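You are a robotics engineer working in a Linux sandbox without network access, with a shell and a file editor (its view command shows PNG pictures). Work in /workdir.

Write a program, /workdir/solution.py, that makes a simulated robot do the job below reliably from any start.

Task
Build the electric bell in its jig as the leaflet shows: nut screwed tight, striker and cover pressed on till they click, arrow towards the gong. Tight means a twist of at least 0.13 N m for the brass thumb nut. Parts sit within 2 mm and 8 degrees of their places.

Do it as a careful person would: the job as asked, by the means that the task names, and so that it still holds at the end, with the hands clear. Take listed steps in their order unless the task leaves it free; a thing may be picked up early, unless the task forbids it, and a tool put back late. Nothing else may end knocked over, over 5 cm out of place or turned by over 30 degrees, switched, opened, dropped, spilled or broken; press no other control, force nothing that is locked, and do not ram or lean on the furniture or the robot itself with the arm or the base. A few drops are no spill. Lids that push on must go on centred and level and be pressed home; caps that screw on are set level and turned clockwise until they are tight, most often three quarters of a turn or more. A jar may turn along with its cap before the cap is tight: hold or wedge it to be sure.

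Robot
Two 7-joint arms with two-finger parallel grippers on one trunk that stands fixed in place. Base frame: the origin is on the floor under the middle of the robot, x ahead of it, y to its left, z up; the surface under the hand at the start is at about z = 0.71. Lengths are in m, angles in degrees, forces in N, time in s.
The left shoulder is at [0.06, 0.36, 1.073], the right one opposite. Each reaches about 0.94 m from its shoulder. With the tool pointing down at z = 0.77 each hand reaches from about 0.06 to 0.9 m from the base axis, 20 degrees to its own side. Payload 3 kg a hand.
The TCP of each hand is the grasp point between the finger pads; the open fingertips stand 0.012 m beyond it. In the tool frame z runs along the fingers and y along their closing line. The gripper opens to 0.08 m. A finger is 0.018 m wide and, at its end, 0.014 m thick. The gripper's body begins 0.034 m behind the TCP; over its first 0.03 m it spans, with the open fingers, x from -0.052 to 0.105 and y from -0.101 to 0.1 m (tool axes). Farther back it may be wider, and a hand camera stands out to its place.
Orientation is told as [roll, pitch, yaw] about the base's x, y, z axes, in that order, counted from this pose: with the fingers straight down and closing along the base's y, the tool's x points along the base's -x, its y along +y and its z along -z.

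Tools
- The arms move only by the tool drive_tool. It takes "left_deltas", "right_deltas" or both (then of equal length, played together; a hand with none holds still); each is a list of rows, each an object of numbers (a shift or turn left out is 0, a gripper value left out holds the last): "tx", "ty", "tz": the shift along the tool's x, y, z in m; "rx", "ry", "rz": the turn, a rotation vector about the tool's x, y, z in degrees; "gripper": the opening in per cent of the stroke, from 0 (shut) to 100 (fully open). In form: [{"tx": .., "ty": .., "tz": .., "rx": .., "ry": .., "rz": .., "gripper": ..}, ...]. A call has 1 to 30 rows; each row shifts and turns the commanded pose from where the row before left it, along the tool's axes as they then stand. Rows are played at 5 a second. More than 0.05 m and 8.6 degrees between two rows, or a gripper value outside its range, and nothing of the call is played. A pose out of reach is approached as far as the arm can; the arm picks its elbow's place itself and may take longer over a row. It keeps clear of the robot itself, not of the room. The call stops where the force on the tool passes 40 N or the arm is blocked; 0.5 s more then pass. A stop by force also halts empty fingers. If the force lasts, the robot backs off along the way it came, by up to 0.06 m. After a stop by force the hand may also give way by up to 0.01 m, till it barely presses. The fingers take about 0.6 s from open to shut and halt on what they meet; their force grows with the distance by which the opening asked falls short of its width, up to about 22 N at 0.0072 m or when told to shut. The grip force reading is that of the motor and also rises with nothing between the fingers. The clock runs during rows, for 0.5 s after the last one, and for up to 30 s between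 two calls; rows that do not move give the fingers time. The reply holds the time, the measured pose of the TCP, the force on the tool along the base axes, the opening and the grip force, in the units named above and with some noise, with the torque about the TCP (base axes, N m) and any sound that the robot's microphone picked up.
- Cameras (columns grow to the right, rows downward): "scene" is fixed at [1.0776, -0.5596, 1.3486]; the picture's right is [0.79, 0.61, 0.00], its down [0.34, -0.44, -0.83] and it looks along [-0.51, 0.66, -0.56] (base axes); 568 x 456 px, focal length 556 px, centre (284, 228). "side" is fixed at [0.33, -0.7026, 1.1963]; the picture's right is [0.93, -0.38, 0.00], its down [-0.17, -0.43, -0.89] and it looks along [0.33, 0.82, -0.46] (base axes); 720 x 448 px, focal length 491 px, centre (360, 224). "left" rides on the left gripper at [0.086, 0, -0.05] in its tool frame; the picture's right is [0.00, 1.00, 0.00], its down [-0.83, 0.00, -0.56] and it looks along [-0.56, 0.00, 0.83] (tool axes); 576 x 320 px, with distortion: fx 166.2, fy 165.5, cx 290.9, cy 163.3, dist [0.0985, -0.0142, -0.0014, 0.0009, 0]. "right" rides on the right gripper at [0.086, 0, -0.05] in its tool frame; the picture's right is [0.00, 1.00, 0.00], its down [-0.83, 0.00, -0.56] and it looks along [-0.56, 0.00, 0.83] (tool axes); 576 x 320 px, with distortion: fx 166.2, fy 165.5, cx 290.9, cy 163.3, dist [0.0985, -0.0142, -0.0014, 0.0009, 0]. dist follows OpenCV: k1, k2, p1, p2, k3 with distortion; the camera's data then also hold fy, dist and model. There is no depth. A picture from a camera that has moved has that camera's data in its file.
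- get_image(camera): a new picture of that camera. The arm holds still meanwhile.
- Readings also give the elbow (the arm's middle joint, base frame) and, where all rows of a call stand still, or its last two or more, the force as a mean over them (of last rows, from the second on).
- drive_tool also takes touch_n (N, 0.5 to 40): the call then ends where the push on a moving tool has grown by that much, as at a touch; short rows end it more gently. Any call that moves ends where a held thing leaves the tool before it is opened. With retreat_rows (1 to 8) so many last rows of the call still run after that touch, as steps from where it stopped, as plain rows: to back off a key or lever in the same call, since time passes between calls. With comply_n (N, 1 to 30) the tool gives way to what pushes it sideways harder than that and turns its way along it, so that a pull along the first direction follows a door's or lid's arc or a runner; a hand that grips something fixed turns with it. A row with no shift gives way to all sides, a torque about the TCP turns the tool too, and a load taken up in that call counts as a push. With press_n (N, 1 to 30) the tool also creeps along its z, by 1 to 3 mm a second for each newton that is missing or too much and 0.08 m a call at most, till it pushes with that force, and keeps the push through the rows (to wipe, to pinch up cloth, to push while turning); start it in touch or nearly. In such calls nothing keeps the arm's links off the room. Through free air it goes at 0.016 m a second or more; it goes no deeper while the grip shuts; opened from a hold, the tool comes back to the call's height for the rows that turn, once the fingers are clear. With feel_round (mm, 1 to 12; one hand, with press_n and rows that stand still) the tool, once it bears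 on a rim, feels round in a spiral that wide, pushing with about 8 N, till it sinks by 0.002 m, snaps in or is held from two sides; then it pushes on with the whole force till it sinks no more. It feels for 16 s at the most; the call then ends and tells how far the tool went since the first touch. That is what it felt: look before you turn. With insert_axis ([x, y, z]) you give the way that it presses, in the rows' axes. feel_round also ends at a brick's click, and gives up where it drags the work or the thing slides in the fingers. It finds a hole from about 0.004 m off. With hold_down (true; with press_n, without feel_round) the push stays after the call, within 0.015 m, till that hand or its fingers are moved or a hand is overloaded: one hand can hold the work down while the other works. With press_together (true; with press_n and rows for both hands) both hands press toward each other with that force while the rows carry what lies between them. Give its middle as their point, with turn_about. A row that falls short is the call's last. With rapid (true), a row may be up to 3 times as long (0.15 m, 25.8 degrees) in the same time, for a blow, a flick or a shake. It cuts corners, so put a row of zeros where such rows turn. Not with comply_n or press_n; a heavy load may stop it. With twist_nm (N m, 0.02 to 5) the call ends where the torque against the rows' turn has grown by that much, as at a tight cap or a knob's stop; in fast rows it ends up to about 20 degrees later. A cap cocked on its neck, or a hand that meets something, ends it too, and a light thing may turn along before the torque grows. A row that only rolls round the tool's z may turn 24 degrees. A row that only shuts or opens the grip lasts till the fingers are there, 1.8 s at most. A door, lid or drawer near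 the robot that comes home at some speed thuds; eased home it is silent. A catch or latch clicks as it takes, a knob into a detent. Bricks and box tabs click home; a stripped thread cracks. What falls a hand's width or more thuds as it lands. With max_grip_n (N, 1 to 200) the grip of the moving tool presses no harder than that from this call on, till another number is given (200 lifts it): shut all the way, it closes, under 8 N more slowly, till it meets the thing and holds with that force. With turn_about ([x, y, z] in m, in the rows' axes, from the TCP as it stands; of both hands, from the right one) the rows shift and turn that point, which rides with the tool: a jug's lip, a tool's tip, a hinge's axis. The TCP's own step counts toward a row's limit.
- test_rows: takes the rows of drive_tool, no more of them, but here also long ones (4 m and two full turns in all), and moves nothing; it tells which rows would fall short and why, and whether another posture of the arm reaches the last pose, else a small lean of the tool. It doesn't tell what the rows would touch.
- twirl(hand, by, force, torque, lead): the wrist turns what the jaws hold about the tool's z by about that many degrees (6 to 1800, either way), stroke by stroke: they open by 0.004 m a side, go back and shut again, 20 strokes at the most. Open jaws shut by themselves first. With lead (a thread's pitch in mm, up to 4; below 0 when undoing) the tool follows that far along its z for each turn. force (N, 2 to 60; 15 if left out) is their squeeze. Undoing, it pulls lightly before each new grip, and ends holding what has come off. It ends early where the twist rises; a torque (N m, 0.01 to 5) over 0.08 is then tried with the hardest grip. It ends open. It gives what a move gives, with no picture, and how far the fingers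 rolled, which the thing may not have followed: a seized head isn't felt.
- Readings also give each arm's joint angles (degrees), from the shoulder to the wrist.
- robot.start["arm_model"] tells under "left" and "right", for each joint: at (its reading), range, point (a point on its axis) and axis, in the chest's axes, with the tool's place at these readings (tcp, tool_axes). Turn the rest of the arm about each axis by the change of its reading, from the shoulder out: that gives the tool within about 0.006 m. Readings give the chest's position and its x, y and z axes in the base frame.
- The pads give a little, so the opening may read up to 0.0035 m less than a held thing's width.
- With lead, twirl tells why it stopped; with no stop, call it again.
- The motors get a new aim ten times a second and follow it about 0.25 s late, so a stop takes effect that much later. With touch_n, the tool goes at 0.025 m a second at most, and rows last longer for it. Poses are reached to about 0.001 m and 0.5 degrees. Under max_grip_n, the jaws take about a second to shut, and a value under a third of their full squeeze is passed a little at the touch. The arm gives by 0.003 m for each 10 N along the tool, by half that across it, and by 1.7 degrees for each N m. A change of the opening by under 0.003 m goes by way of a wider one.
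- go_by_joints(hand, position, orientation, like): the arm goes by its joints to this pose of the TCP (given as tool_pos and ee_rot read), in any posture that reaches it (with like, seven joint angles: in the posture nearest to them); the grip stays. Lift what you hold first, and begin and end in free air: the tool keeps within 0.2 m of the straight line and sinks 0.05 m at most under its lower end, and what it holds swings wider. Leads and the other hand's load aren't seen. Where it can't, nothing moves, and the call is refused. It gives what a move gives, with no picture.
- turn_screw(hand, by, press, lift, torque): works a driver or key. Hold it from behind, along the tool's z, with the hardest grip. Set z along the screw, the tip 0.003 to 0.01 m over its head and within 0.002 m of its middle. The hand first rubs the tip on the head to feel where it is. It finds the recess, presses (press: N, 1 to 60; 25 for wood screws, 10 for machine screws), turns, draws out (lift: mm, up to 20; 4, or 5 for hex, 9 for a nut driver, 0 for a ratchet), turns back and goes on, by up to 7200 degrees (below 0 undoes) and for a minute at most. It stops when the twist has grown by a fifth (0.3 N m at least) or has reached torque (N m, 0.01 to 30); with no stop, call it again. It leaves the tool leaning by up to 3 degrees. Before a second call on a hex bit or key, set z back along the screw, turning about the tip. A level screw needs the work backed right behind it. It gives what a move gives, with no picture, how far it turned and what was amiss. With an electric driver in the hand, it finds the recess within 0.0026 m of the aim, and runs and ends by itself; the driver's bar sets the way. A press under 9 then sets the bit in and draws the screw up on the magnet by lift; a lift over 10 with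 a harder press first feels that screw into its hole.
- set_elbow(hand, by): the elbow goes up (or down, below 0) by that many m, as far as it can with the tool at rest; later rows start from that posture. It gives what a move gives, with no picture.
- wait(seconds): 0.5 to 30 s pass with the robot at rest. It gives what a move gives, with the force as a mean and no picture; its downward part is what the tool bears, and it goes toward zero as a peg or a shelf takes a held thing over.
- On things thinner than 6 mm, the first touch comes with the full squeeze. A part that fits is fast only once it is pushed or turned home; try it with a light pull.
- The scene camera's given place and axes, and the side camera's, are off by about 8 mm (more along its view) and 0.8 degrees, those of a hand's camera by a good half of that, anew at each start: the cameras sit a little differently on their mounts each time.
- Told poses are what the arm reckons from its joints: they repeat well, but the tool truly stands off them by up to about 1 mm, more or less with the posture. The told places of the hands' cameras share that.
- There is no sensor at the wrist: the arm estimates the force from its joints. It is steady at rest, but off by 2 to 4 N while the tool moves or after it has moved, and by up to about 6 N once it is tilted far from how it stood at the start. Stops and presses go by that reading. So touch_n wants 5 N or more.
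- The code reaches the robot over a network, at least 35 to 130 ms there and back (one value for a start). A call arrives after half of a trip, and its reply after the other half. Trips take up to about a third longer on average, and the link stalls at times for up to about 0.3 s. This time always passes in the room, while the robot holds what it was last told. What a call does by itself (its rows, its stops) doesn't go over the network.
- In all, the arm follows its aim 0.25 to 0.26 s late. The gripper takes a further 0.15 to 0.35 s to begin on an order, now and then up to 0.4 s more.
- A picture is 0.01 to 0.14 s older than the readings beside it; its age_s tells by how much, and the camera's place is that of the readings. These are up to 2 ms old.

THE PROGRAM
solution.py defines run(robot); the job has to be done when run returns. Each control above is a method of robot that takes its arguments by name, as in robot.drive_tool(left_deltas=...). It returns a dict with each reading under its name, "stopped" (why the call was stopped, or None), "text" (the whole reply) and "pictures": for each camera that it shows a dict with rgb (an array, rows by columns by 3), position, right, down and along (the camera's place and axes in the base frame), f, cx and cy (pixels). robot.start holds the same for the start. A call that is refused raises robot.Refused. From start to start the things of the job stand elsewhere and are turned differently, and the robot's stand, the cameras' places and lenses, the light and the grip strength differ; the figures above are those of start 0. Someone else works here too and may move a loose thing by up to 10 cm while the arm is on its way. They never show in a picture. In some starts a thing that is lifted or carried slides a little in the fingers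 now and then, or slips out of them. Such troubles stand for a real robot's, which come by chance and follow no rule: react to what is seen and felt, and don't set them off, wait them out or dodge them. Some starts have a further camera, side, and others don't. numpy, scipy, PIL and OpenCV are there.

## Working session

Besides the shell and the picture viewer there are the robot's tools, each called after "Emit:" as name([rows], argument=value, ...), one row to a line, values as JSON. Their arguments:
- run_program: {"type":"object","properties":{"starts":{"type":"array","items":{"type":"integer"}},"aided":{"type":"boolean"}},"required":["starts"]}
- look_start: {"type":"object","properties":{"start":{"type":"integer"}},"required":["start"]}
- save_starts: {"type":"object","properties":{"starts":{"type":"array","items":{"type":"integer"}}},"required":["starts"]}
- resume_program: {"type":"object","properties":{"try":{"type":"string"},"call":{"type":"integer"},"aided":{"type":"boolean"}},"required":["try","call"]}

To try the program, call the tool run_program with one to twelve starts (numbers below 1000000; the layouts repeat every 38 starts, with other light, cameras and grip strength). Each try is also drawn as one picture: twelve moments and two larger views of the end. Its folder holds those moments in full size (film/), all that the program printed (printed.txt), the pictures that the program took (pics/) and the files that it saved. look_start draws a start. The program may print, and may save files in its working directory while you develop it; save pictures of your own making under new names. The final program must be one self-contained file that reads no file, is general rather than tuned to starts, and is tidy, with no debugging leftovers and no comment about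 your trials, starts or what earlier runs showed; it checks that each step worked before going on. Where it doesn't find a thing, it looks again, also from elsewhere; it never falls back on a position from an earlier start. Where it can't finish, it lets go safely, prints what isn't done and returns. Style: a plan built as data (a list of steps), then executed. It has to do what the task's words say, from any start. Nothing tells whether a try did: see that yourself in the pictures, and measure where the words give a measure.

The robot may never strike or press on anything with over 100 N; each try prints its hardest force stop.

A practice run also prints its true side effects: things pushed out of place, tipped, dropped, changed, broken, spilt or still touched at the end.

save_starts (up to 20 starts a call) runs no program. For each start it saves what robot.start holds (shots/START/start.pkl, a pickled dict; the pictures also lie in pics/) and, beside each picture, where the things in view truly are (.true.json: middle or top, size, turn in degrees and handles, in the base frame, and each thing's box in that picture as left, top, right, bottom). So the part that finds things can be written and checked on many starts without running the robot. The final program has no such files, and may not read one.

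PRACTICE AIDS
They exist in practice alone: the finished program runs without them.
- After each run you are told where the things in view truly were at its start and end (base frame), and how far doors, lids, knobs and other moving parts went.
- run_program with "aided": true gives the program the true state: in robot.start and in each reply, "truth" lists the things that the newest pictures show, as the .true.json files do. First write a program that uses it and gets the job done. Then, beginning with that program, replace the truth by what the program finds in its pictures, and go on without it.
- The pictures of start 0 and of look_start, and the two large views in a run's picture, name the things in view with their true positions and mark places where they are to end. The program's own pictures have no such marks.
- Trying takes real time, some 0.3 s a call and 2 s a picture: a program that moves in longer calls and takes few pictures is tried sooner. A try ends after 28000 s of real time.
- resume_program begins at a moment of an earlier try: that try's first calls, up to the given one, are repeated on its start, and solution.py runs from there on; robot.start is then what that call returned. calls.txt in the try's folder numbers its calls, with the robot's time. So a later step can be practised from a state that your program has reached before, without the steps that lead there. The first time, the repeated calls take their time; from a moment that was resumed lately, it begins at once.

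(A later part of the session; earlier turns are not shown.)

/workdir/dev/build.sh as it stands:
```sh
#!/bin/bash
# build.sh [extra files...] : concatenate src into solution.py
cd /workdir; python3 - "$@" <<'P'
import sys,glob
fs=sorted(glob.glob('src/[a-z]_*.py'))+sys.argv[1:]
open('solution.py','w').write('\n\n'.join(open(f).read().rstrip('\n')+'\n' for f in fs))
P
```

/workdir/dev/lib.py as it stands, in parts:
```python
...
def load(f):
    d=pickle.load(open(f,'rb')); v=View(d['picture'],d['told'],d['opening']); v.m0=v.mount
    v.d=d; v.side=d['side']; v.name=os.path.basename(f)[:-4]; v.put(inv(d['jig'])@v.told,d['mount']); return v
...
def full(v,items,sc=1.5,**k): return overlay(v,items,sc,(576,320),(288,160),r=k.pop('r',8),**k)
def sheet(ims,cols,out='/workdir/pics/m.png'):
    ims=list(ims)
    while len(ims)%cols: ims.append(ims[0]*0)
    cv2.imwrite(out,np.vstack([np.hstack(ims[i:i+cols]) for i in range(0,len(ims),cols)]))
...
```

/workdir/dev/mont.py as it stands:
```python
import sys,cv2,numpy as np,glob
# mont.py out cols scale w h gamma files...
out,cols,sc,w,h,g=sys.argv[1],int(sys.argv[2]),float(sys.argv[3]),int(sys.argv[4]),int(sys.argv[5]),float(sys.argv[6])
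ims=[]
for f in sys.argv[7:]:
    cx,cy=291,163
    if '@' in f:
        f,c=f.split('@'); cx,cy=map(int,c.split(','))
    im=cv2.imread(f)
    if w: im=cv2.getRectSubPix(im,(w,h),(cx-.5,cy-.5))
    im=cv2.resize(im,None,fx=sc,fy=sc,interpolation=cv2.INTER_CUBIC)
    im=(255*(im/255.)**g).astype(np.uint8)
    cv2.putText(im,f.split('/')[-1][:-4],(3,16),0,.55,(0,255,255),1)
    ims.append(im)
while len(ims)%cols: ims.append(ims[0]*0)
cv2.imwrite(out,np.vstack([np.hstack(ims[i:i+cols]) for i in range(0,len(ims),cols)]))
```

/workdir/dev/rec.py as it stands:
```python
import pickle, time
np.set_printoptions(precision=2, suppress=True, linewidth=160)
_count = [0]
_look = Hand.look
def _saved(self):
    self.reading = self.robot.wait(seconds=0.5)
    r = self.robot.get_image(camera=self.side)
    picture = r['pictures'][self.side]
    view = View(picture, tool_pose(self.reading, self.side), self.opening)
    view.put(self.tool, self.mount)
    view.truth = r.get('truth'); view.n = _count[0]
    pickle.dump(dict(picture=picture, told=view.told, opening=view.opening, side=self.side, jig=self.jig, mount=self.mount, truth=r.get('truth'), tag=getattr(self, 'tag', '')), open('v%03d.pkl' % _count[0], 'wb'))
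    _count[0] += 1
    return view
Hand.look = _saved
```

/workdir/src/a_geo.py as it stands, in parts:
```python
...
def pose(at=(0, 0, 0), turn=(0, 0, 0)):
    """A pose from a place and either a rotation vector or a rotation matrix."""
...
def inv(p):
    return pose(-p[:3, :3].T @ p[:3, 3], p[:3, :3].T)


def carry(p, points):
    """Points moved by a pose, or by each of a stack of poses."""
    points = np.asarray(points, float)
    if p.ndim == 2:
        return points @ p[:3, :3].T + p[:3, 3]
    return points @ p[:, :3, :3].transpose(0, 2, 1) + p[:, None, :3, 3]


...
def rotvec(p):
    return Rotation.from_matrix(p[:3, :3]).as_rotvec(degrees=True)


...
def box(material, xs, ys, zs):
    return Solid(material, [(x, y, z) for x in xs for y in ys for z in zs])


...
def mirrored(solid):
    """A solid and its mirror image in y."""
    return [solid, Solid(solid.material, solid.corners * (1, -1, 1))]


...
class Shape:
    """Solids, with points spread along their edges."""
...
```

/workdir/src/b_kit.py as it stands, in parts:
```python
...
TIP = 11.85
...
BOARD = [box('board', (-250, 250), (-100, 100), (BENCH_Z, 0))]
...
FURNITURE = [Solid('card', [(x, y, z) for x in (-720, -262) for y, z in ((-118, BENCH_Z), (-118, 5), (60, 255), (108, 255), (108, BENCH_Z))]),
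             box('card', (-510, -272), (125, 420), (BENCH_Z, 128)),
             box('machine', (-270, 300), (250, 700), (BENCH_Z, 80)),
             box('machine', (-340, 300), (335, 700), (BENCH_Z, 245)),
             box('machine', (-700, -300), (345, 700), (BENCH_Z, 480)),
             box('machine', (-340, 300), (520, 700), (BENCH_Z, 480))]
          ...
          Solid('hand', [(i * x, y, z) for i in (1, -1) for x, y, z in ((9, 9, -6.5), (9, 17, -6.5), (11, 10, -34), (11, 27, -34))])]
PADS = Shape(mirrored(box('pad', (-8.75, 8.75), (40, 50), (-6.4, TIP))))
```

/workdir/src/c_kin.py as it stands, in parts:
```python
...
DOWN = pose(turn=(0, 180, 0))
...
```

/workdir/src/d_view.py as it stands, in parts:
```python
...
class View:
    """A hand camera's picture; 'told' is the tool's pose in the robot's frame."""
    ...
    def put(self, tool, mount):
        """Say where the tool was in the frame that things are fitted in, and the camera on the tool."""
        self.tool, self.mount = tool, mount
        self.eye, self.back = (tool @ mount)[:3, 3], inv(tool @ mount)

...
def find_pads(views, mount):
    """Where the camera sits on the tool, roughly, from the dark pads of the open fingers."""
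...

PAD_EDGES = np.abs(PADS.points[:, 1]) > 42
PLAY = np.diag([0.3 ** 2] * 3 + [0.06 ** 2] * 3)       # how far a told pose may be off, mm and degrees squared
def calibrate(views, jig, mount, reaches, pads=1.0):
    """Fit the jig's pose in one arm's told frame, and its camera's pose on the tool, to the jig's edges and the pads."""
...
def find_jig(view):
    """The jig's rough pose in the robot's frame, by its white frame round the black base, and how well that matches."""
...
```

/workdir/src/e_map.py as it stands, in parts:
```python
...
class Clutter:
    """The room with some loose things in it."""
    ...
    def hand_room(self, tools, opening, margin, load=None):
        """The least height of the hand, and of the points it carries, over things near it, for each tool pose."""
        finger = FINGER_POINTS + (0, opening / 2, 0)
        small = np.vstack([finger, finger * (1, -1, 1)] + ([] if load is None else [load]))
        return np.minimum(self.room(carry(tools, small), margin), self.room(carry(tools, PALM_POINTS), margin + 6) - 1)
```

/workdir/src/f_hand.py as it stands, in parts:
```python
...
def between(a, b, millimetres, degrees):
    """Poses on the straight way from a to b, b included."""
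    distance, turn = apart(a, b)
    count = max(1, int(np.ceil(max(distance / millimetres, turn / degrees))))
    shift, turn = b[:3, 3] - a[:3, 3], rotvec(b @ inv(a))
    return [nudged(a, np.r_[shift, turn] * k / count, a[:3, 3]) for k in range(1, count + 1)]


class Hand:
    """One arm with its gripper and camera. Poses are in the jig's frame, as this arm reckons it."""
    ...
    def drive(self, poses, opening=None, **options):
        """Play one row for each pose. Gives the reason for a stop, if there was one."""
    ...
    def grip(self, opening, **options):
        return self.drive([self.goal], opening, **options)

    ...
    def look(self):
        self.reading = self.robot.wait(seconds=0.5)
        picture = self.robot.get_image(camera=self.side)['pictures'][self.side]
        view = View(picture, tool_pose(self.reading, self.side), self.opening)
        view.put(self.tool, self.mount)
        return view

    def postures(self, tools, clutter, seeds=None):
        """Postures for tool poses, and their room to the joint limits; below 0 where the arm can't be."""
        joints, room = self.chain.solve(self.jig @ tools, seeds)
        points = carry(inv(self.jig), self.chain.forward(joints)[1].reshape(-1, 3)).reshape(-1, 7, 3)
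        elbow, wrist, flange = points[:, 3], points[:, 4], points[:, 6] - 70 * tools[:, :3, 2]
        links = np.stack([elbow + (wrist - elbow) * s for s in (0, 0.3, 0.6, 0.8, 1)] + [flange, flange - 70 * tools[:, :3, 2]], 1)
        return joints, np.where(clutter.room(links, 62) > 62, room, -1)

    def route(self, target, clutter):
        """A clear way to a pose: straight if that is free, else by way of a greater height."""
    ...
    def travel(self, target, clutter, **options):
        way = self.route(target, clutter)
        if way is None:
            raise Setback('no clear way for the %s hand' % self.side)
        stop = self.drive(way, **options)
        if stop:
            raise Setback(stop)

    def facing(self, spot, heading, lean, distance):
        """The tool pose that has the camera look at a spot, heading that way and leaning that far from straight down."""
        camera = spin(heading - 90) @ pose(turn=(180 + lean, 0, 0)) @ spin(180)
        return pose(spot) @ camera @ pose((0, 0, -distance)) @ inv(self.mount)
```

View /workdir/pics/m.png

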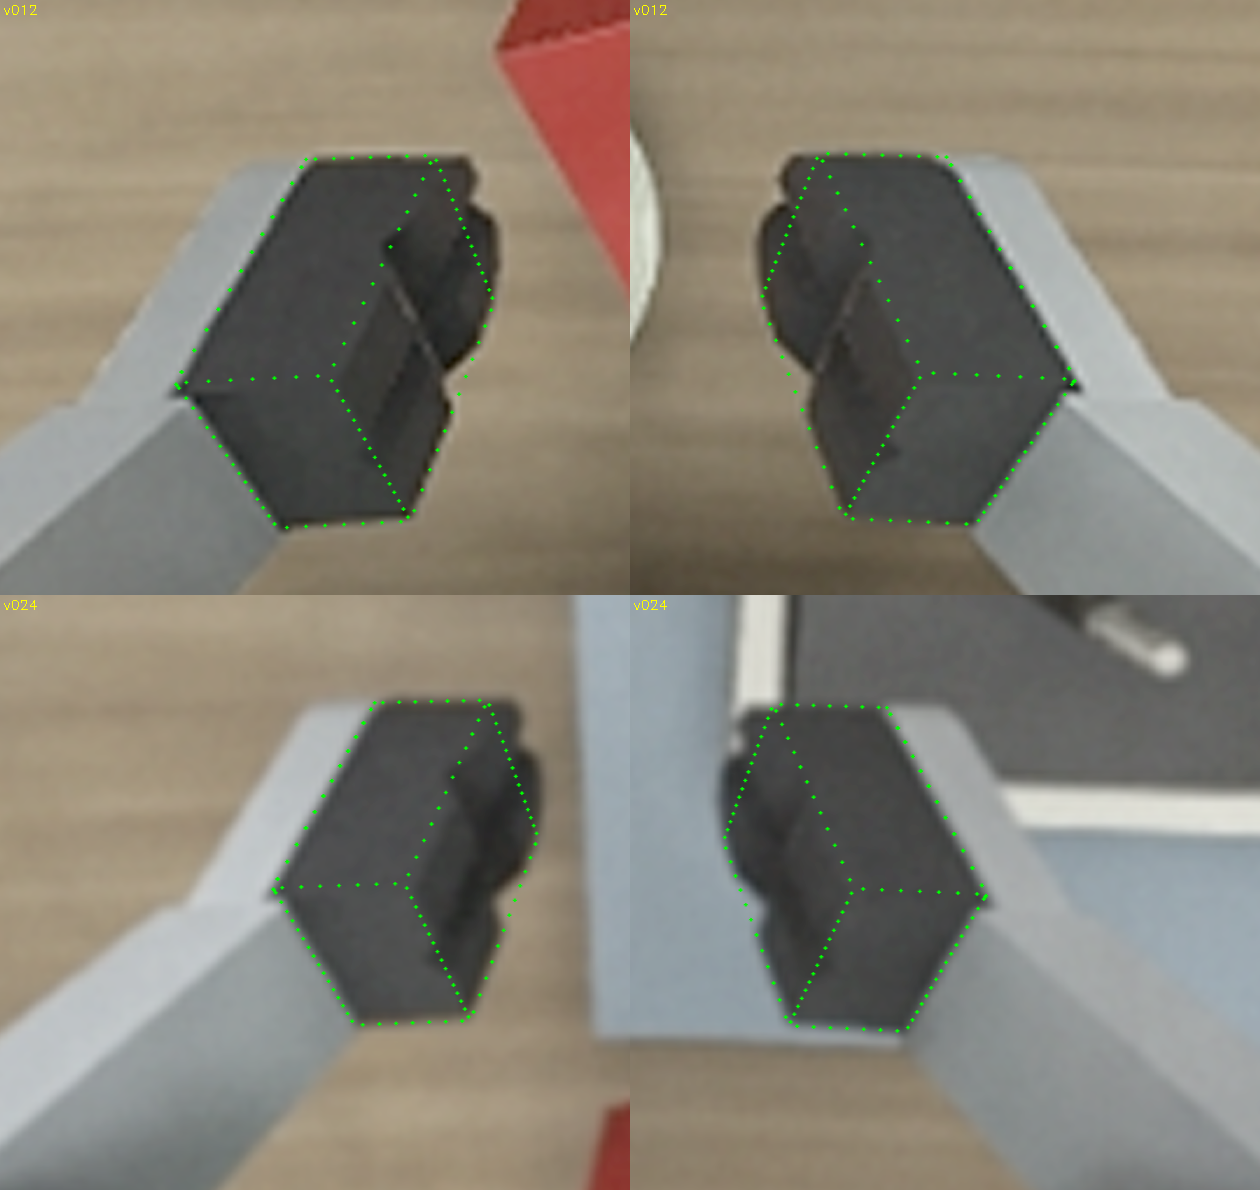

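```bash
cd /workdir && python3 - <<'E'
import re
s=open('src/b_kit.py').read()
s=s.replace("PADS = Shape(mirrored(box('pad', (-8.75, 8.75), (40, 50), (-6.4, TIP))))","PADS = Shape(mirrored(box('pad', (-9.4, 9.4), (40.4, 49.1), (-5.8, 8.5))))")
open('src/b_kit.py','w').write(s)
s=open('src/d_view.py').read()
s=s.replace("PAD_EDGES = np.abs(PADS.points[:, 1]) > 42","PAD_EDGES = (np.abs(PADS.points[:, 1]) > 42) | (PADS.points[:, 2] < -2)")
open('src/d_view.py','w').write(s)
E
cat > dev/x4.py <<'E'
PARK = {'left': pose((250, 620, 1100), (0, 0, 40)) @ DOWN, 'right': pose((300, -620, 1100), (0, 0, -40)) @ DOWN}
TOUR = {'right': [((0, 0, 0), 0, 34, 170), ((0, 0, 0), 90, 25, 230), ((70, 120, 0), 90, 10, 210), ((200, 10, 0), 90, 10, 220), ((140, 0, 0), 180, 30, 190)],
        'left': [((0, 0, 0), 180, 34, 170), ((0, 0, 0), 90, 25, 230), ((-70, 120, 0), 90, 10, 210), ((-120, -20, 0), 90, 10, 220), ((-170, 0, 0), 0, 30, 200)]}
NAMES = ['iron yoke', 'bell coil', 'white gong spacer', 'chrome gong', 'brass thumb nut', 'bell striker', 'red bell cover']
def vantage(h, spot, clutter, seen):
    opts = [(hd, lean, d) for hd in range(0, 360, 20) for lean, d in ((34, 160), (20, 175), (48, 165), (30, 210)) if all(abs((hd - s + 180) % 360 - 180) >= 60 for s in seen)]
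    tools = np.array([h.facing(spot, *o) for o in opts])
    joints, room = h.postures(tools, clutter)
    ok = (room > 8) & (clutter.hand_room(tools, 80, 8) > 6)
    cost = np.abs(joints - h.joints).max(1) / 60 + np.array([abs(o[1] - 34) / 30 + (o[2] - 160) / 25 for o in opts]) + np.maximum(25 - room, 0) / 10
    for i in np.argsort(cost):
        if ok[i] and h.route(tools[i], clutter) is not None:
            return opts[i][0], tools[i]
    return None, None
def run(robot):
    t0 = time.time()
    hands = {s: Hand(robot, s) for s in ('left', 'right')}
    found = [find_jig(View(robot.start['pictures'][s], h.aim, h.opening)) for s, h in hands.items()]
    print([(round(f[0], 2), f[1][:2, 3]) for f in found])
    jig = max(found, key=lambda f: f[0])[1]
    clutter = Clutter([box('x', (-300, 350), (-150, 200), (0, 45))])
    truth = {}
    for s in ('right', 'left'):
        h, o = hands[s], hands['left' if s == 'right' else 'right']
        h.jig = jig if s == 'right' else o.jig
        o.drive(between(o.goal, inv(o.jig) @ PARK[o.side], 45, 8))
        views = []; h.tag = 'survey'
        for spot, heading, lean, dist in TOUR[s]:
            try:
                h.travel(h.facing(spot, heading, lean, dist), clutter)
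            except Setback as e:
                print('skip', spot, e); continue
            views.append(h.look())
            for t in views[-1].truth:
                if t['name'] in NAMES: truth[(t['name'], tuple(np.round(t['centre'], 2)))] = t
        m0 = h.mount
        m = find_pads(views, h.mount); print('pads', (inv(m0) @ m)[:3, 3])
        h.jig, h.mount, q = calibrate(views, h.jig, m, (8, 6, 4, 3, 2, 1.5, 1.5))
        print('cal', q, h.jig[:3, 3], rotvec(h.jig), h.mount[:3, 3], rotvec(inv(m0) @ h.mount))
        pickle.dump((h.jig, h.mount), open('cal_%s.pkl' % s, 'wb'))
        if CLOSE:
            for t in sorted(truth.values(), key=lambda t: t['centre'][1]):
                spot = carry(inv(h.jig), 1000 * np.array(t['centre']))
                if (t['centre'][1] < -0.02) != (s == 'right'): continue
                seen = []; h.tag = t['name']
                for k in range(2):
                    hd, tool = vantage(h, spot, clutter, seen)
                    if hd is None: print('no view', t); break
                    seen.append(hd); h.travel(tool, clutter); h.look()
                print(t['name'], spot, seen)
            h.tag = 'pads'
            h.grip(30); h.look(); h.grip(80)
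    print('real', t0, time.time())
CLOSE = True
E
dev/build.sh dev/rec.py dev/x4.py && python3 -c "import solution"
```

```text
(no output)
```

Emit:
run_program(starts=[5,6,8,13], aided=true)

```text
start 5: the program ran to its end; ended at 116 s after 83 calls; force stops 0; side effects: none; picture: runs/009_start5/film.png
truly, at the start (base frame, m): iron yoke middle [0.403, -0.03, 0.739], turned -28.0 degrees; bell coil middle [0.619, 0.107, 0.719], turned -32.0 degrees; bell coil middle [0.359, 0.115, 0.723], turned 74.0 degrees; white gong spacer middle [0.595, -0.009, 0.719], turned 131.0 degrees; chrome gong middle [0.616, -0.129, 0.723], turned 170.0 degrees; brass thumb nut middle [0.471, -0.285, 0.72], turned -1.0 degrees; bell striker middle [0.566, 0.19, 0.726], turned -13.0 degrees; red bell cover middle [0.607, -0.242, 0.743], turned 99.0 degrees; wound coil middle [0.848, -0.226, 0.937], turned -90.0 degrees; tape strip middle [0.757, -0.225, 0.8], turned -85.0 degrees; tape strip middle [0.758, -0.203, 0.8], turned -85.0 degrees; tape strip length middle [0.77, -0.224, 0.8], turned to -0.1 degrees (shut 0.0, open 110.0); wound coil middle [0.848, -0.326, 0.937], turned -90.0 degrees; tape strip length middle [0.77, -0.202, 0.8], turned to -0.1 degrees (shut 0.0, open 110.0); tape strip length middle [0.782, -0.223, 0.8], turned to 0.1 degrees (shut 0.0, open 110.0); wound coil middle [0.848, -0.126, 0.937], turned -90.0 degrees
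truly, at the end (base frame, m): iron yoke middle [0.403, -0.03, 0.739], turned -28.0 degrees; bell coil middle [0.619, 0.107, 0.719], turned -32.0 degrees; bell coil middle [0.359, 0.115, 0.723], turned 74.0 degrees; white gong spacer middle [0.595, -0.009, 0.719], turned 131.0 degrees; chrome gong middle [0.616, -0.129, 0.723], turned 170.0 degrees; brass thumb nut middle [0.471, -0.285, 0.72], turned -1.0 degrees; bell striker middle [0.566, 0.19, 0.726], turned -13.0 degrees; red bell cover middle [0.607, -0.242, 0.743], turned 99.0 degrees; tape strip middle [0.757, 0.163, 0.8], turned -86.0 degrees; tape strip middle [0.759, 0.149, 0.8], turned -86.0 degrees; tape strip middle [0.76, 0.134, 0.8], turned -86.0 degrees; black bell base middle [0.485, -0.027, 0.747], turned -90.0 degrees; tape strip length middle [0.769, 0.164, 0.8], turned to -0.1 degrees (shut 0.0, open 110.0); tape strip length middle [0.771, 0.149, 0.8], turned to -0.1 degrees (shut 0.0, open 110.0); tape strip middle [0.759, 0.091, 0.8], turned -86.0 degrees; tape strip length middle [0.772, 0.135, 0.8], turned to -0.1 degrees (shut 0.0, open 110.0)
truly, parts that move: tape strip length turns from 0 (shut) to 110 (open) degrees: -0.1 at the start, -0.1 to -0.1 on the way, -0.1 at the end; tape strip length turns from 0 (shut) to 110 (open) degrees: -0.1 at the start, -0.1 to -0.1 on the way, -0.1 at the end; tape strip length turns from 0 (shut) to 110 (open) degrees: 0.1 at the start, 0.1 to 0.1 on the way, 0.1 at the end; tape strip length turns from 0 (shut) to 110 (open) degrees: -0.1 at the start, -0.1 to -0.1 on the way, -0.1 at the end; tape strip length turns from 0 (shut) to 110 (open) degrees: 0.1 at the start, 0.1 to 0.1 on the way, 0.1 at the end; tape strip length turns from 0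 (shut) to 110 (open) degrees: -0.1 at the start, -0.1 to -0.1 on the way, -0.1 at the end; tape strip length turns from 0 (shut) to 110 (open) degrees: 0.1 at the start, 0.1 to 0.1 on the way, 0.1 at the end; tape strip length turns from 0 (shut) to 110 (open) degrees: 0.1 at the start, -0.1 to 0.1 on the way, -0.1 at the end
[(0.42, array([486., -20.])), (0.32, array([484., -34.]))]
pads [ 0.2   1.52 -2.6 ]
cal 0.7212148004462581 [485.17 -26.92 724.62] [ -0.07   0.02 -89.98] [ 83.12   1.93 -52.21] [-0.01 -0.2   0.28]
brass thumb nut [258.07 -14.24  -4.79] [160, 220]
red bell cover [215.12 121.75  18.38] [200, 140]
chrome gong [102.11 130.8   -1.54] [160, 220]
iron yoke [  3.06 -82.19  14.3 ] [220, 160]
skip (-170, 0, 0) no clear way for the left hand
pads [-0.61  5.99 -6.33]
cal 0.7407902180917204 [485.38 -27.54 724.67] [ -0.01   0.02 -90.07] [ 85.95  -1.73 -59.59] [0.2  0.08 0.3 ]
white gong spacer [-18.67 109.59  -5.64] [60, 0]
bell coil [-134.7   133.45   -5.66] [20, 320]
bell coil [-142.38 -126.56   -1.74] [280, 340]
no view {'name': 'bell striker', 'centre': [0.566, 0.19, 0.726], 'size': [0.08, 0.042, 0.023], 'yaw': -13.0, 'tilt': 0, 'foot_top_z': [0.714, 0.737]}
bell striker [-217.64   80.35    1.31] [160]
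real 1798031993.2277129 1798032184.8751082

start 6: the program ran to its end; ended at 106 s after 79 calls; force stops 0; side effects: none; picture: runs/009_start6/film.png
truly, at the start (base frame, m): iron yoke middle [0.665, 0.166, 0.715], turned 21.0 degrees; bell coil middle [0.422, -0.088, 0.726], turned -47.0 degrees; bell coil middle [0.445, 0.09, 0.734], turned 16.0 degrees; white gong spacer middle [0.47, -0.051, 0.734], turned 109.0 degrees; chrome gong middle [0.647, -0.25, 0.729], turned -21.0 degrees; brass thumb nut middle [0.529, -0.289, 0.732], turned -17.0 degrees; bell striker middle [0.672, 0.005, 0.716], turned 71.0 degrees; red bell cover middle [0.471, -0.376, 0.733], turned -103.0 degrees; bell leaflet middle [0.526, 0.412, 0.843], turned -93.0 degrees; wound coil middle [0.898, -0.276, 0.937], turned -90.0 degrees; wound coil middle [0.898, -0.376, 0.937], turned -90.0 degrees; tape strip middle [0.807, -0.275, 0.8], turned -85.0 degrees; tape strip middle [0.808, -0.253, 0.8], turned -85.0 degrees; tape strip length middle [0.82, -0.274, 0.8], turned to -0.1 degrees (shut 0.0, open 110.0); wound coil middle [0.898, -0.176, 0.937], turned -90.0 degrees; tape strip length middle [0.82, -0.252, 0.8], turned to -0.1 degrees (shut 0.0, open 110.0)
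truly, at the end (base frame, m): iron yoke middle [0.665, 0.166, 0.715], turned 21.0 degrees; bell coil middle [0.422, -0.088, 0.726], turned -47.0 degrees; bell coil middle [0.445, 0.09, 0.734], turned 16.0 degrees; white gong spacer middle [0.47, -0.051, 0.734], turned 109.0 degrees; chrome gong middle [0.647, -0.25, 0.729], turned -21.0 degrees; brass thumb nut middle [0.529, -0.289, 0.732], turned -17.0 degrees; bell striker middle [0.672, 0.005, 0.716], turned 71.0 degrees; red bell cover middle [0.471, -0.376, 0.733], turned -103.0 degrees; black bell base middle [0.535, -0.077, 0.747], turned -90.0 degrees; bell board middle [0.535, -0.077, 0.724], turned -90.0 degrees; bell leaflet middle [0.526, 0.412, 0.843], turned -93.0 degrees; broken bobbin middle [0.75, 0.27, 0.723], turned -90.0 degrees; tape strip middle [0.809, 0.041, 0.8], turned -86.0 degrees; brown scrap box middle [0.803, 0.306, 0.78], turned -86.0 degrees; tape strip middle [0.807, -0.12, 0.8], turned -86.0 degrees; tape strip middle [0.807, -0.135, 0.8], turned -86.0 degrees
truly, parts that move: tape strip length turns from 0 (shut) to 110 (open) degrees: -0.1 at the start, -0.1 to -0.1 on the way, -0.1 at the end; tape strip length turns from 0 (shut) to 110 (open) degrees: -0.1 at the start, -0.1 to -0.1 on the way, -0.1 at the end; tape strip length turns from 0 (shut) to 110 (open) degrees: 0.1 at the start, 0.1 to 0.1 on the way, 0.1 at the end; tape strip length turns from 0 (shut) to 110 (open) degrees: -0.1 at the start, -0.1 to -0.1 on the way, -0.1 at the end; tape strip length turns from 0 (shut) to 110 (open) degrees: -0.1 at the start, -0.1 to -0.1 on the way, -0.1 at the end; tape strip length turns from 0 (shut) to 110 (open) degrees: -0.1 at the start, -0.1 to -0.1 on the way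, -0.1 at the end; tape strip length turns from 0 (shut) to 110 (open) degrees: -0.1 at the start, -0.1 to 0.1 on the way, 0.1 at the end; tape strip length turns from 0 (shut) to 110 (open) degrees: 0.1 at the start, 0.1 to 0.1 on the way, 0.1 at the end
[(0.57, array([540., -74.])), (0.63, array([540., -86.]))]
pads [ 0.99  0.25 -9.26]
cal 0.7755366195367268 [535.26 -77.26 724.78] [ -0.09   0.05 -90.  ] [ 93.33  -0.35 -58.28] [0.18 0.08 0.24]
red bell cover [298.74 -64.29   8.01] [140, 80]
brass thumb nut [211.75  -6.28   7.13] [100, 40]
chrome gong [172.75 111.73   4.33] [40, 100]
bell coil [  10.74 -113.26    1.04] [100, 40]
white gong spacer [-26.26 -65.27   9.13] [40, 100]
skip (-170, 0, 0) no clear way for the left hand
pads [ 0.2  -2.71 -0.63]
cal 0.6838534655097789 [535.04 -77.45 724.37] [ -0.01   0.12 -90.1 ] [ 88.91   1.54 -50.91] [ 0.43 -0.12 -0.15]
bell striker [-82.68 136.82  -8.28] [100, 40]
bell coil [-167.3   -90.35    9.29] [80, 20]
no view {'name': 'iron yoke', 'centre': [0.665, 0.166, 0.715], 'size': [0.012, 0.046, 0.029], 'yaw': 21.0, 'tilt': 97, 'foot_top_z': [0.707, 0.723]}
iron yoke [-243.67  129.54   -9.5 ] []
real 1798031993.1365974 1798032164.6911988

start 8: the program ran to its end; ended at 119 s after 79 calls; force stops 0; side effects: none; picture: runs/009_start8/film.png
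truly, at the start (base frame, m): iron yoke middle [0.359, 0.15, 0.739], turned 110.0 degrees; bell coil middle [0.315, 0.257, 0.722], turned -86.0 degrees; bell coil middle [0.529, 0.157, 0.734], turned 83.0 degrees; white gong spacer middle [0.362, 0.089, 0.734], turned 95.0 degrees; chrome gong middle [0.45, -0.121, 0.733], turned -134.0 degrees; brass thumb nut middle [0.519, -0.027, 0.732], turned -113.0 degrees; bell striker middle [0.483, 0.23, 0.737], turned 151.0 degrees; red bell cover middle [0.56, 0.066, 0.743], turned 139.0 degrees; wound coil middle [0.798, -0.076, 0.937], turned -90.0 degrees; tape strip middle [0.71, -0.079, 0.8], turned -87.0 degrees; tape strip middle [0.708, -0.153, 0.8], turned -85.0 degrees; tape strip middle [0.709, -0.063, 0.8], turned -87.0 degrees; wound coil middle [0.798, -0.176, 0.937], turned -90.0 degrees; tape strip middle [0.71, -0.05, 0.8], turned -86.0 degrees; tape strip middle [0.707, -0.175, 0.8], turned -85.0 degrees; tape strip length middle [0.722, -0.078, 0.8], turned to -0.1 degrees (shut 0.0, open 110.0)
truly, at the end (base frame, m): iron yoke middle [0.359, 0.15, 0.739], turned 110.0 degrees; bell coil middle [0.315, 0.257, 0.722], turned -86.0 degrees; bell coil middle [0.529, 0.157, 0.734], turned 83.0 degrees; white gong spacer middle [0.362, 0.089, 0.734], turned 95.0 degrees; chrome gong middle [0.45, -0.121, 0.733], turned -134.0 degrees; brass thumb nut middle [0.519, -0.027, 0.732], turned -113.0 degrees; bell striker middle [0.483, 0.23, 0.737], turned 151.0 degrees; red bell cover middle [0.56, 0.066, 0.743], turned 139.0 degrees; black bell base middle [0.435, 0.023, 0.747], turned -90.0 degrees; bell board middle [0.435, 0.023, 0.724], turned -90.0 degrees; tape strip middle [0.707, 0.213, 0.8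], turned -86.0 degrees; tape strip middle [0.709, 0.199, 0.8], turned -86.0 degrees; tape strip middle [0.71, 0.184, 0.8], turned -86.0 degrees; tape strip length middle [0.719, 0.214, 0.8], turned to -0.1 degrees (shut 0.0, open 110.0); tape strip length middle [0.721, 0.199, 0.8], turned to -0.1 degrees (shut 0.0, open 110.0); tape strip length middle [0.722, 0.185, 0.8], turned to -0.1 degrees (shut 0.0, open 110.0)
truly, parts that move: tape strip length turns from 0 (shut) to 110 (open) degrees: -0.1 at the start, -0.1 to -0.1 on the way, -0.1 at the end; tape strip length turns from 0 (shut) to 110 (open) degrees: -0.1 at the start, -0.1 to -0.1 on the way, -0.1 at the end; tape strip length turns from 0 (shut) to 110 (open) degrees: -0.1 at the start, -0.1 to -0.1 on the way, -0.1 at the end; tape strip length turns from 0 (shut) to 110 (open) degrees: -0.1 at the start, -0.1 to -0.1 on the way, -0.1 at the end; tape strip length turns from 0 (shut) to 110 (open) degrees: -0.1 at the start, -0.1 to -0.1 on the way, -0.1 at the end; tape strip length turns from 0 (shut) to 110 (open) degrees: -0.1 at the start, -0.1 to -0.1 on the way, -0.1 at the end
[(0.55, array([430.,  26.])), (0.33, array([434.,  28.]))]
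pads [-5.39  1.25  4.95]
cal 0.6958190010834383 [435.58  23.04 724.69] [  0.     0.03 -89.94] [ 81.57  -5.75 -47.23] [ 0.09  0.29 -0.19]
chrome gong [144.05  14.28   8.36] [160, 100]
brass thumb nut [50.12 83.37  7.34] [120, 180]
skip (-170, 0, 0) no clear way for the left hand
pads [1.   1.49 0.29]
cal 0.7012159611117366 [435.15  22.73 724.6 ] [  0.     0.07 -90.03] [ 85.98   0.87 -51.06] [-0.29 -0.2  -0.52]
red bell cover [-43.35 124.82  18.46] [80, 20]
white gong spacer [-66.24 -73.19   9.28] [40, 100]
iron yoke [-127.25  -76.22   14.23] [120, 60]
bell coil [-134.33   93.78    9.36] [80, 20]
no view {'name': 'bell striker', 'centre': [0.483, 0.23, 0.737], 'size': [0.08, 0.042, 0.023], 'yaw': 151.0, 'tilt': 16, 'foot_top_z': [0.714, 0.761]}
bell striker [-207.31   47.74   12.27] [160]
no view {'name': 'bell coil', 'centre': [0.315, 0.257, 0.722], 'size': [0.026, 0.024, 0.019], 'yaw': -86.0, 'tilt': 90, 'foot_top_z': [0.71, 0.734]}
bell coil [-234.21 -120.26   -2.89] []
real 1798031993.4014556 1798032178.6572075

start 13: the program ran to its end; ended at 111 s after 82 calls; force stops 0; side effects: none; picture: runs/009_start13/film.png
truly, at the start (base frame, m): iron yoke middle [0.622, -0.114, 0.724], turned -53.0 degrees; bell coil middle [0.365, 0.135, 0.719], turned -47.0 degrees; bell coil middle [0.37, -0.158, 0.726], turned 41.0 degrees; white gong spacer middle [0.435, -0.233, 0.734], turned -14.0 degrees; chrome gong middle [0.524, -0.156, 0.733], turned 122.0 degrees; brass thumb nut middle [0.399, -0.295, 0.717], turned -16.0 degrees; bell striker middle [0.519, 0.191, 0.735], turned -99.0 degrees; red bell cover middle [0.556, -0.292, 0.745], turned -180.0 degrees; wound coil middle [0.848, 0.174, 0.937], turned -90.0 degrees; tape strip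 middle [0.757, 0.163, 0.8], turned -86.0 degrees; tape strip middle [0.759, 0.149, 0.8], turned -86.0 degrees; tape strip length middle [0.769, 0.164, 0.8], turned to -0.1 degrees (shut 0.0, open 110.0); tape strip middle [0.76, 0.134, 0.8], turned -86.0 degrees; tape strip length middle [0.771, 0.149, 0.8], turned to -0.1 degrees (shut 0.0, open 110.0); tape strip length middle [0.781, 0.165, 0.8], turned to 0.1 degrees (shut 0.0, open 110.0); tape strip middle [0.759, 0.12, 0.8], turned -86.0 degrees
truly, at the end (base frame, m): iron yoke middle [0.622, -0.114, 0.724], turned -53.0 degrees; bell coil middle [0.365, 0.135, 0.719], turned -47.0 degrees; bell coil middle [0.37, -0.158, 0.726], turned 41.0 degrees; white gong spacer middle [0.435, -0.233, 0.734], turned -14.0 degrees; chrome gong middle [0.524, -0.156, 0.733], turned 122.0 degrees; brass thumb nut middle [0.399, -0.295, 0.717], turned -16.0 degrees; bell striker middle [0.519, 0.191, 0.735], turned -99.0 degrees; red bell cover middle [0.556, -0.292, 0.745], turned -180.0 degrees; black bell base middle [0.485, -0.027, 0.747], turned -90.0 degrees; bell board middle [0.485, -0.027, 0.724], turned -90.0 degrees; tape strip middle [0.757, 0.163, 0.8], turned -86.0 degrees; tape strip middle [0.759, 0.149, 0.8], turned -86.0 degrees; tape strip middle [0.76, 0.134, 0.8], turned -86.0 degrees; tape strip middle [0.759, 0.12, 0.8], turned -86.0 degrees; tape strip middle [0.758, 0.106, 0.8], turned -86.0 degrees; tape strip length middle [0.769, 0.164, 0.8], turned to -0.1 degrees (shut 0.0, open 110.0)
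truly, parts that move: tape strip length turns from 0 (shut) to 110 (open) degrees: -0.1 at the start, -0.1 to -0.1 on the way, -0.1 at the end; tape strip length turns from 0 (shut) to 110 (open) degrees: -0.1 at the start, -0.1 to -0.1 on the way, -0.1 at the end; tape strip length turns from 0 (shut) to 110 (open) degrees: 0.1 at the start, 0.1 to 0.1 on the way, 0.1 at the end; tape strip length turns from 0 (shut) to 110 (open) degrees: -0.1 at the start, -0.1 to -0.1 on the way, -0.1 at the end; tape strip length turns from 0 (shut) to 110 (open) degrees: -0.1 at the start, -0.1 to -0.1 on the way, -0.1 at the end; tape strip length turns from 0 (shut) to 110 (open) degrees: -0.1 at the start, -0.1 to -0.1 on the way, -0.1 at the end; tape strip length turns from 0 (shut) to 110 (open) degrees: 0.1 at the start, 0.1 to 0.1 on the way, 0.1 at the end; tape strip length turns from 0 (shut) to 110 (open) degrees: 0.1 at the start, 0.1 to 0.1 on the way, 0.1 at the end
[(0.27, array([482., -24.])), (0.41, array([482., -20.]))]
pads [-0.61 -2.16 11.35]
cal 0.6696102023457418 [485.11 -27.26 724.2 ] [ -0.16   0.18 -89.96] [ 84.35   0.5  -39.54] [ 0.2  -0.64 -0.21]
brass thumb nut [267.68 -86.28  -7.47] [160, 220]
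red bell cover [264.79  70.61  21.12] [200, 260]
white gong spacer [205.7  -50.3    9.65] [260, 200]
bell coil [ 130.65 -115.21    1.39] [260, 320]
chrome gong [128.77  38.76   8.98] [280, 220]
iron yoke [ 86.84 136.83   0.34] [200, 140]
skip (-170, 0, 0) no clear way for the left hand
pads [-1.39 -1.37 -2.62]
cal 0.764329254969368 [484.91 -27.24 724.56] [ -0.06   0.11 -90.09] [ 89.26  -1.12 -50.64] [-0.79  0.3  -0.38]
bell coil [-162.05 -120.16   -5.87] [60, 0]
no view {'name': 'bell striker', 'centre': [0.519, 0.191, 0.735], 'size': [0.08, 0.042, 0.023], 'yaw': -99.0, 'tilt': 17, 'foot_top_z': [0.712, 0.759]}
bell striker [-218.3    33.72   10.4 ] [160]
real 1798031992.1473472 1798032172.1694841
```

```bash
cd /workdir && cat > dev/truth.py <<'E'
import json,glob,numpy as np
def layout(n):
    T={}
    for m in (n%38,n%38+38):
      for f in glob.glob('/workdir/shots/%d/pics/*.true.json'%m):
        d=json.load(open(f)); d=d if isinstance(d,list) else d.get('things',d.get('truth'))
        for t in d: T[(t['name'],tuple(np.round(t['centre'],2)))]=t
    L=list(T.values())
    b=[t for t in L if t['name'] in('black bell base','bell board')]
    c=np.array(b[0]['centre'])*1000 if b else None
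    return L,c
def rel(t,c):
    p=np.array(t['centre'])*1000; return np.array([-(p[1]-c[1]),p[0]-c[0],p[2]-725])
NAMES = ['iron yoke', 'bell coil', 'white gong spacer', 'chrome gong', 'brass thumb nut', 'bell striker', 'red bell cover']
if __name__=='__main__':
  for n in range(38):
    L,c=layout(n)
    if c is None: print(n,'no jig');continue
    s=''
    for t in L:
        p=rel(t,c).round().astype(int)
        if t['name'] in('bell leaflet','brown scrap box') : s+=' | %s %s %s %d'%(t['name'][5:12],p[:2],(np.array(t['size'])*1000).astype(int) if n<3 else '',t['yaw']+90)
    for t in L:
        p=rel(t,c).round().astype(int)
        if t['name'] in NAMES and p[0]<-185: s+=' | %s %s y%d t%d'%(t['name'].split()[-1],p,(t['yaw']+270)%360-180,t['tilt'])
    print(n,s)
E
python3 dev/truth.py; python3 dev/mont.py pics/m.png 3 1 0 0 0.8 runs/009_start6/v0{15,16,17,18,19}.png 2>/dev/null; ls runs/009_start6 runs/009_start6/pics | head -70 | tr '\n' ' '
```

```text
0  | leaflet [-481  -14] [420 193 265] -2 | coil [-218 -126   -2] y179 t90 | striker [-203   75    6] y-25 t8
1 
2  | leaflet [-495  -10] [420 193 265] 0 | coil [-239   54    9] y114 t0
3  | leaflet [-481    6]  0 | striker [-202   78    6] y37 t8
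4 no jig
5 no jig
6 no jig
7  | leaflet [-479    9]  -1 | yoke [-204  131  -10] y115 t97 | coil [-223   37    9] y29 t0
8 no jig
9 no jig
10  | leaflet [-483   -8]  -2 |  scrap  [-383  268]  4 | yoke [-192  -60   14] y92 t0
11  | leaflet [-489  -11]  1 |  scrap  [-383  268]  4 | yoke [-213  123    7] y-31 t21 | coil [-195  -95    9] y101 t0 | striker [-215    7   11] y15 t17
12  | leaflet [-484   -6]  -1 | striker [-199   81    6] y5 t8
13 no jig
14 no jig
15 no jig
16  | leaflet [-492  -10]  -1 | striker [-210   47   13] y-119 t16
17  | leaflet [-479    5]  1 |  scrap  [-383  268]  4 | yoke [-214  130  -10] y-111 t97 | coil [-210 -116   -6] y-127 t0
18  | leaflet [-478  -18]  1 | coil [-223   -5    9] y-84 t0 | striker [-190   97    3] y-168 t42
19  | leaflet [-492    2]  -1 |  scrap  [-383  268]  4 | coil [-249   33    9] y-5 t0
20 no jig
21  | leaflet [-481   -4]  0
22 no jig
23 no jig
24 no jig
25  | leaflet [-495  -10]  0 | coil [-193  -91    9] y128 t0 | striker [-237   40    6] y78 t8
26  | leaflet [-483   -2]  -1
27 no jig
28 no jig
29  | leaflet [-487  -16]  1 | coil [-226   13    9] y21 t0 | coil [-218  123   -3] y167 t90
30  | leaflet [-490  -19]  1
31 no jig
32 no jig
33  | coil [-249  -51    9] y40 t0 | striker [-225  108    0] y104 t0
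34 no jig
35  | striker [-195  138   -2] y91 t3
36  | striker [-207   20   13] y117 t0
37  | leaflet [-486    0]  -2 | coil [-236  141   -3] y21 t90
runs/009_start6: cal_left.pkl cal_right.pkl calls.txt film film.png pics printed.txt solution.py v000.pkl v001.pkl v002.pkl v003.pkl v004.pkl v005.pkl v006.pkl v007.pkl v008.pkl v009.pkl v010.pkl v011.pkl v012.pkl v013.pkl v014.pkl v015.pkl v016.pkl v017.pkl v018.pkl v019.pkl v020.pkl v021.pkl v022.pkl v023.pkl v024.pkl  runs/009_start6/pics: 000_left.json 000_left.png 000_right.json 000_right.png 000_scene.json 000_scene.png 000_side.json 000_side.png 005_right.json 005_right.png 009_right.json 009_right.png 012_right.json 012_right.png 016_right.json 016_right.png 020_right.json 020_right.png 023_right.json 023_right.png 027_right.json 027_right.png 030_right.json 030_right.png 034_right.json 034_right.png 037_right.json 037_right.png 041_right.json 041_right.png 044_right.json 044_right.png 048_right.json 048_right.png 
```

```bash
cd /workdir && cat > dev/t8.py <<'E'
from lib import *
def loadrun(d):
    vs=[load(f) for f in sorted(glob.glob(d+'/v*.pkl'))]
    for v in vs:
        J,M=pickle.load(open(d+'/cal_%s.pkl'%v.side,'rb')); v.put(inv(J)@v.told,M); v.tag=v.d['tag']; v.J=J
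    return vs
if __name__=='__main__':
    ims=[]
    S=Shape(FURNITURE[:3]+BOARD,6)
    for n in(6,8):
        vs=loadrun('/workdir/runs/009_start%d'%n)
        w=[v for v in vs if v.side=='left' and v.tag=='survey']
        ims+=[full(v,[(S,np.eye(4))]) for v in (w[1],w[2],[v for v in vs if v.side=='right'][0])]
    sheet(ims,2)
E
cd dev && python3 t8.py
```

```text
(no output)
```

View /workdir/pics/m.png

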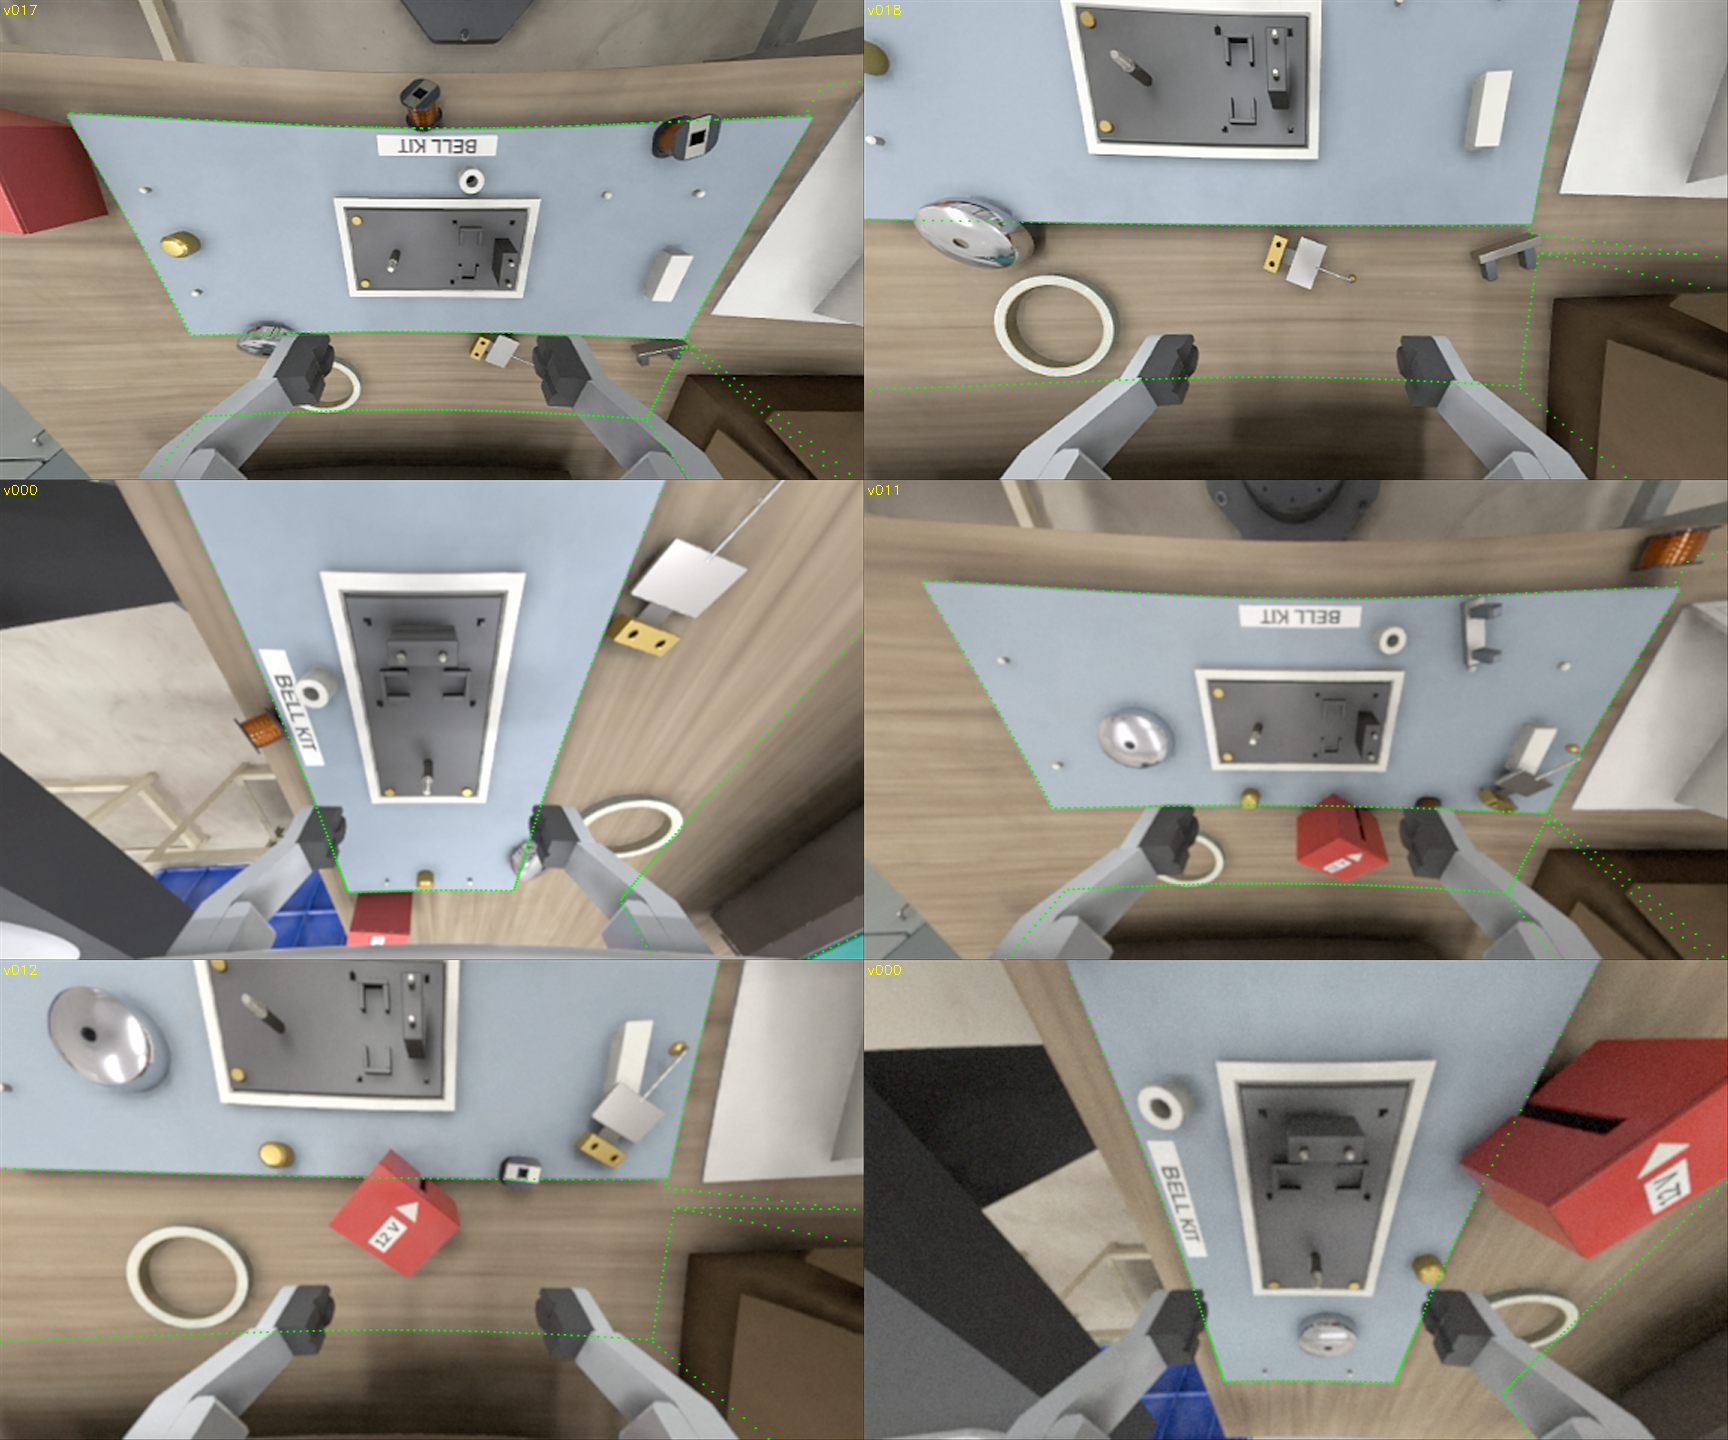

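```bash
cd /workdir && cat > dev/t9.py <<'E'
from t8 import *
ims=[]
for n in(5,6,8,13):
    vs=loadrun('/workdir/runs/009_start%d'%n)
    w=[v for v in vs if v.side=='left']
    ims+=[full(v,[]) for v in (w[0],w[3])]
sheet(ims[:6],2)
E
cd dev && python3 t9.py
```

```text
(no output)
```

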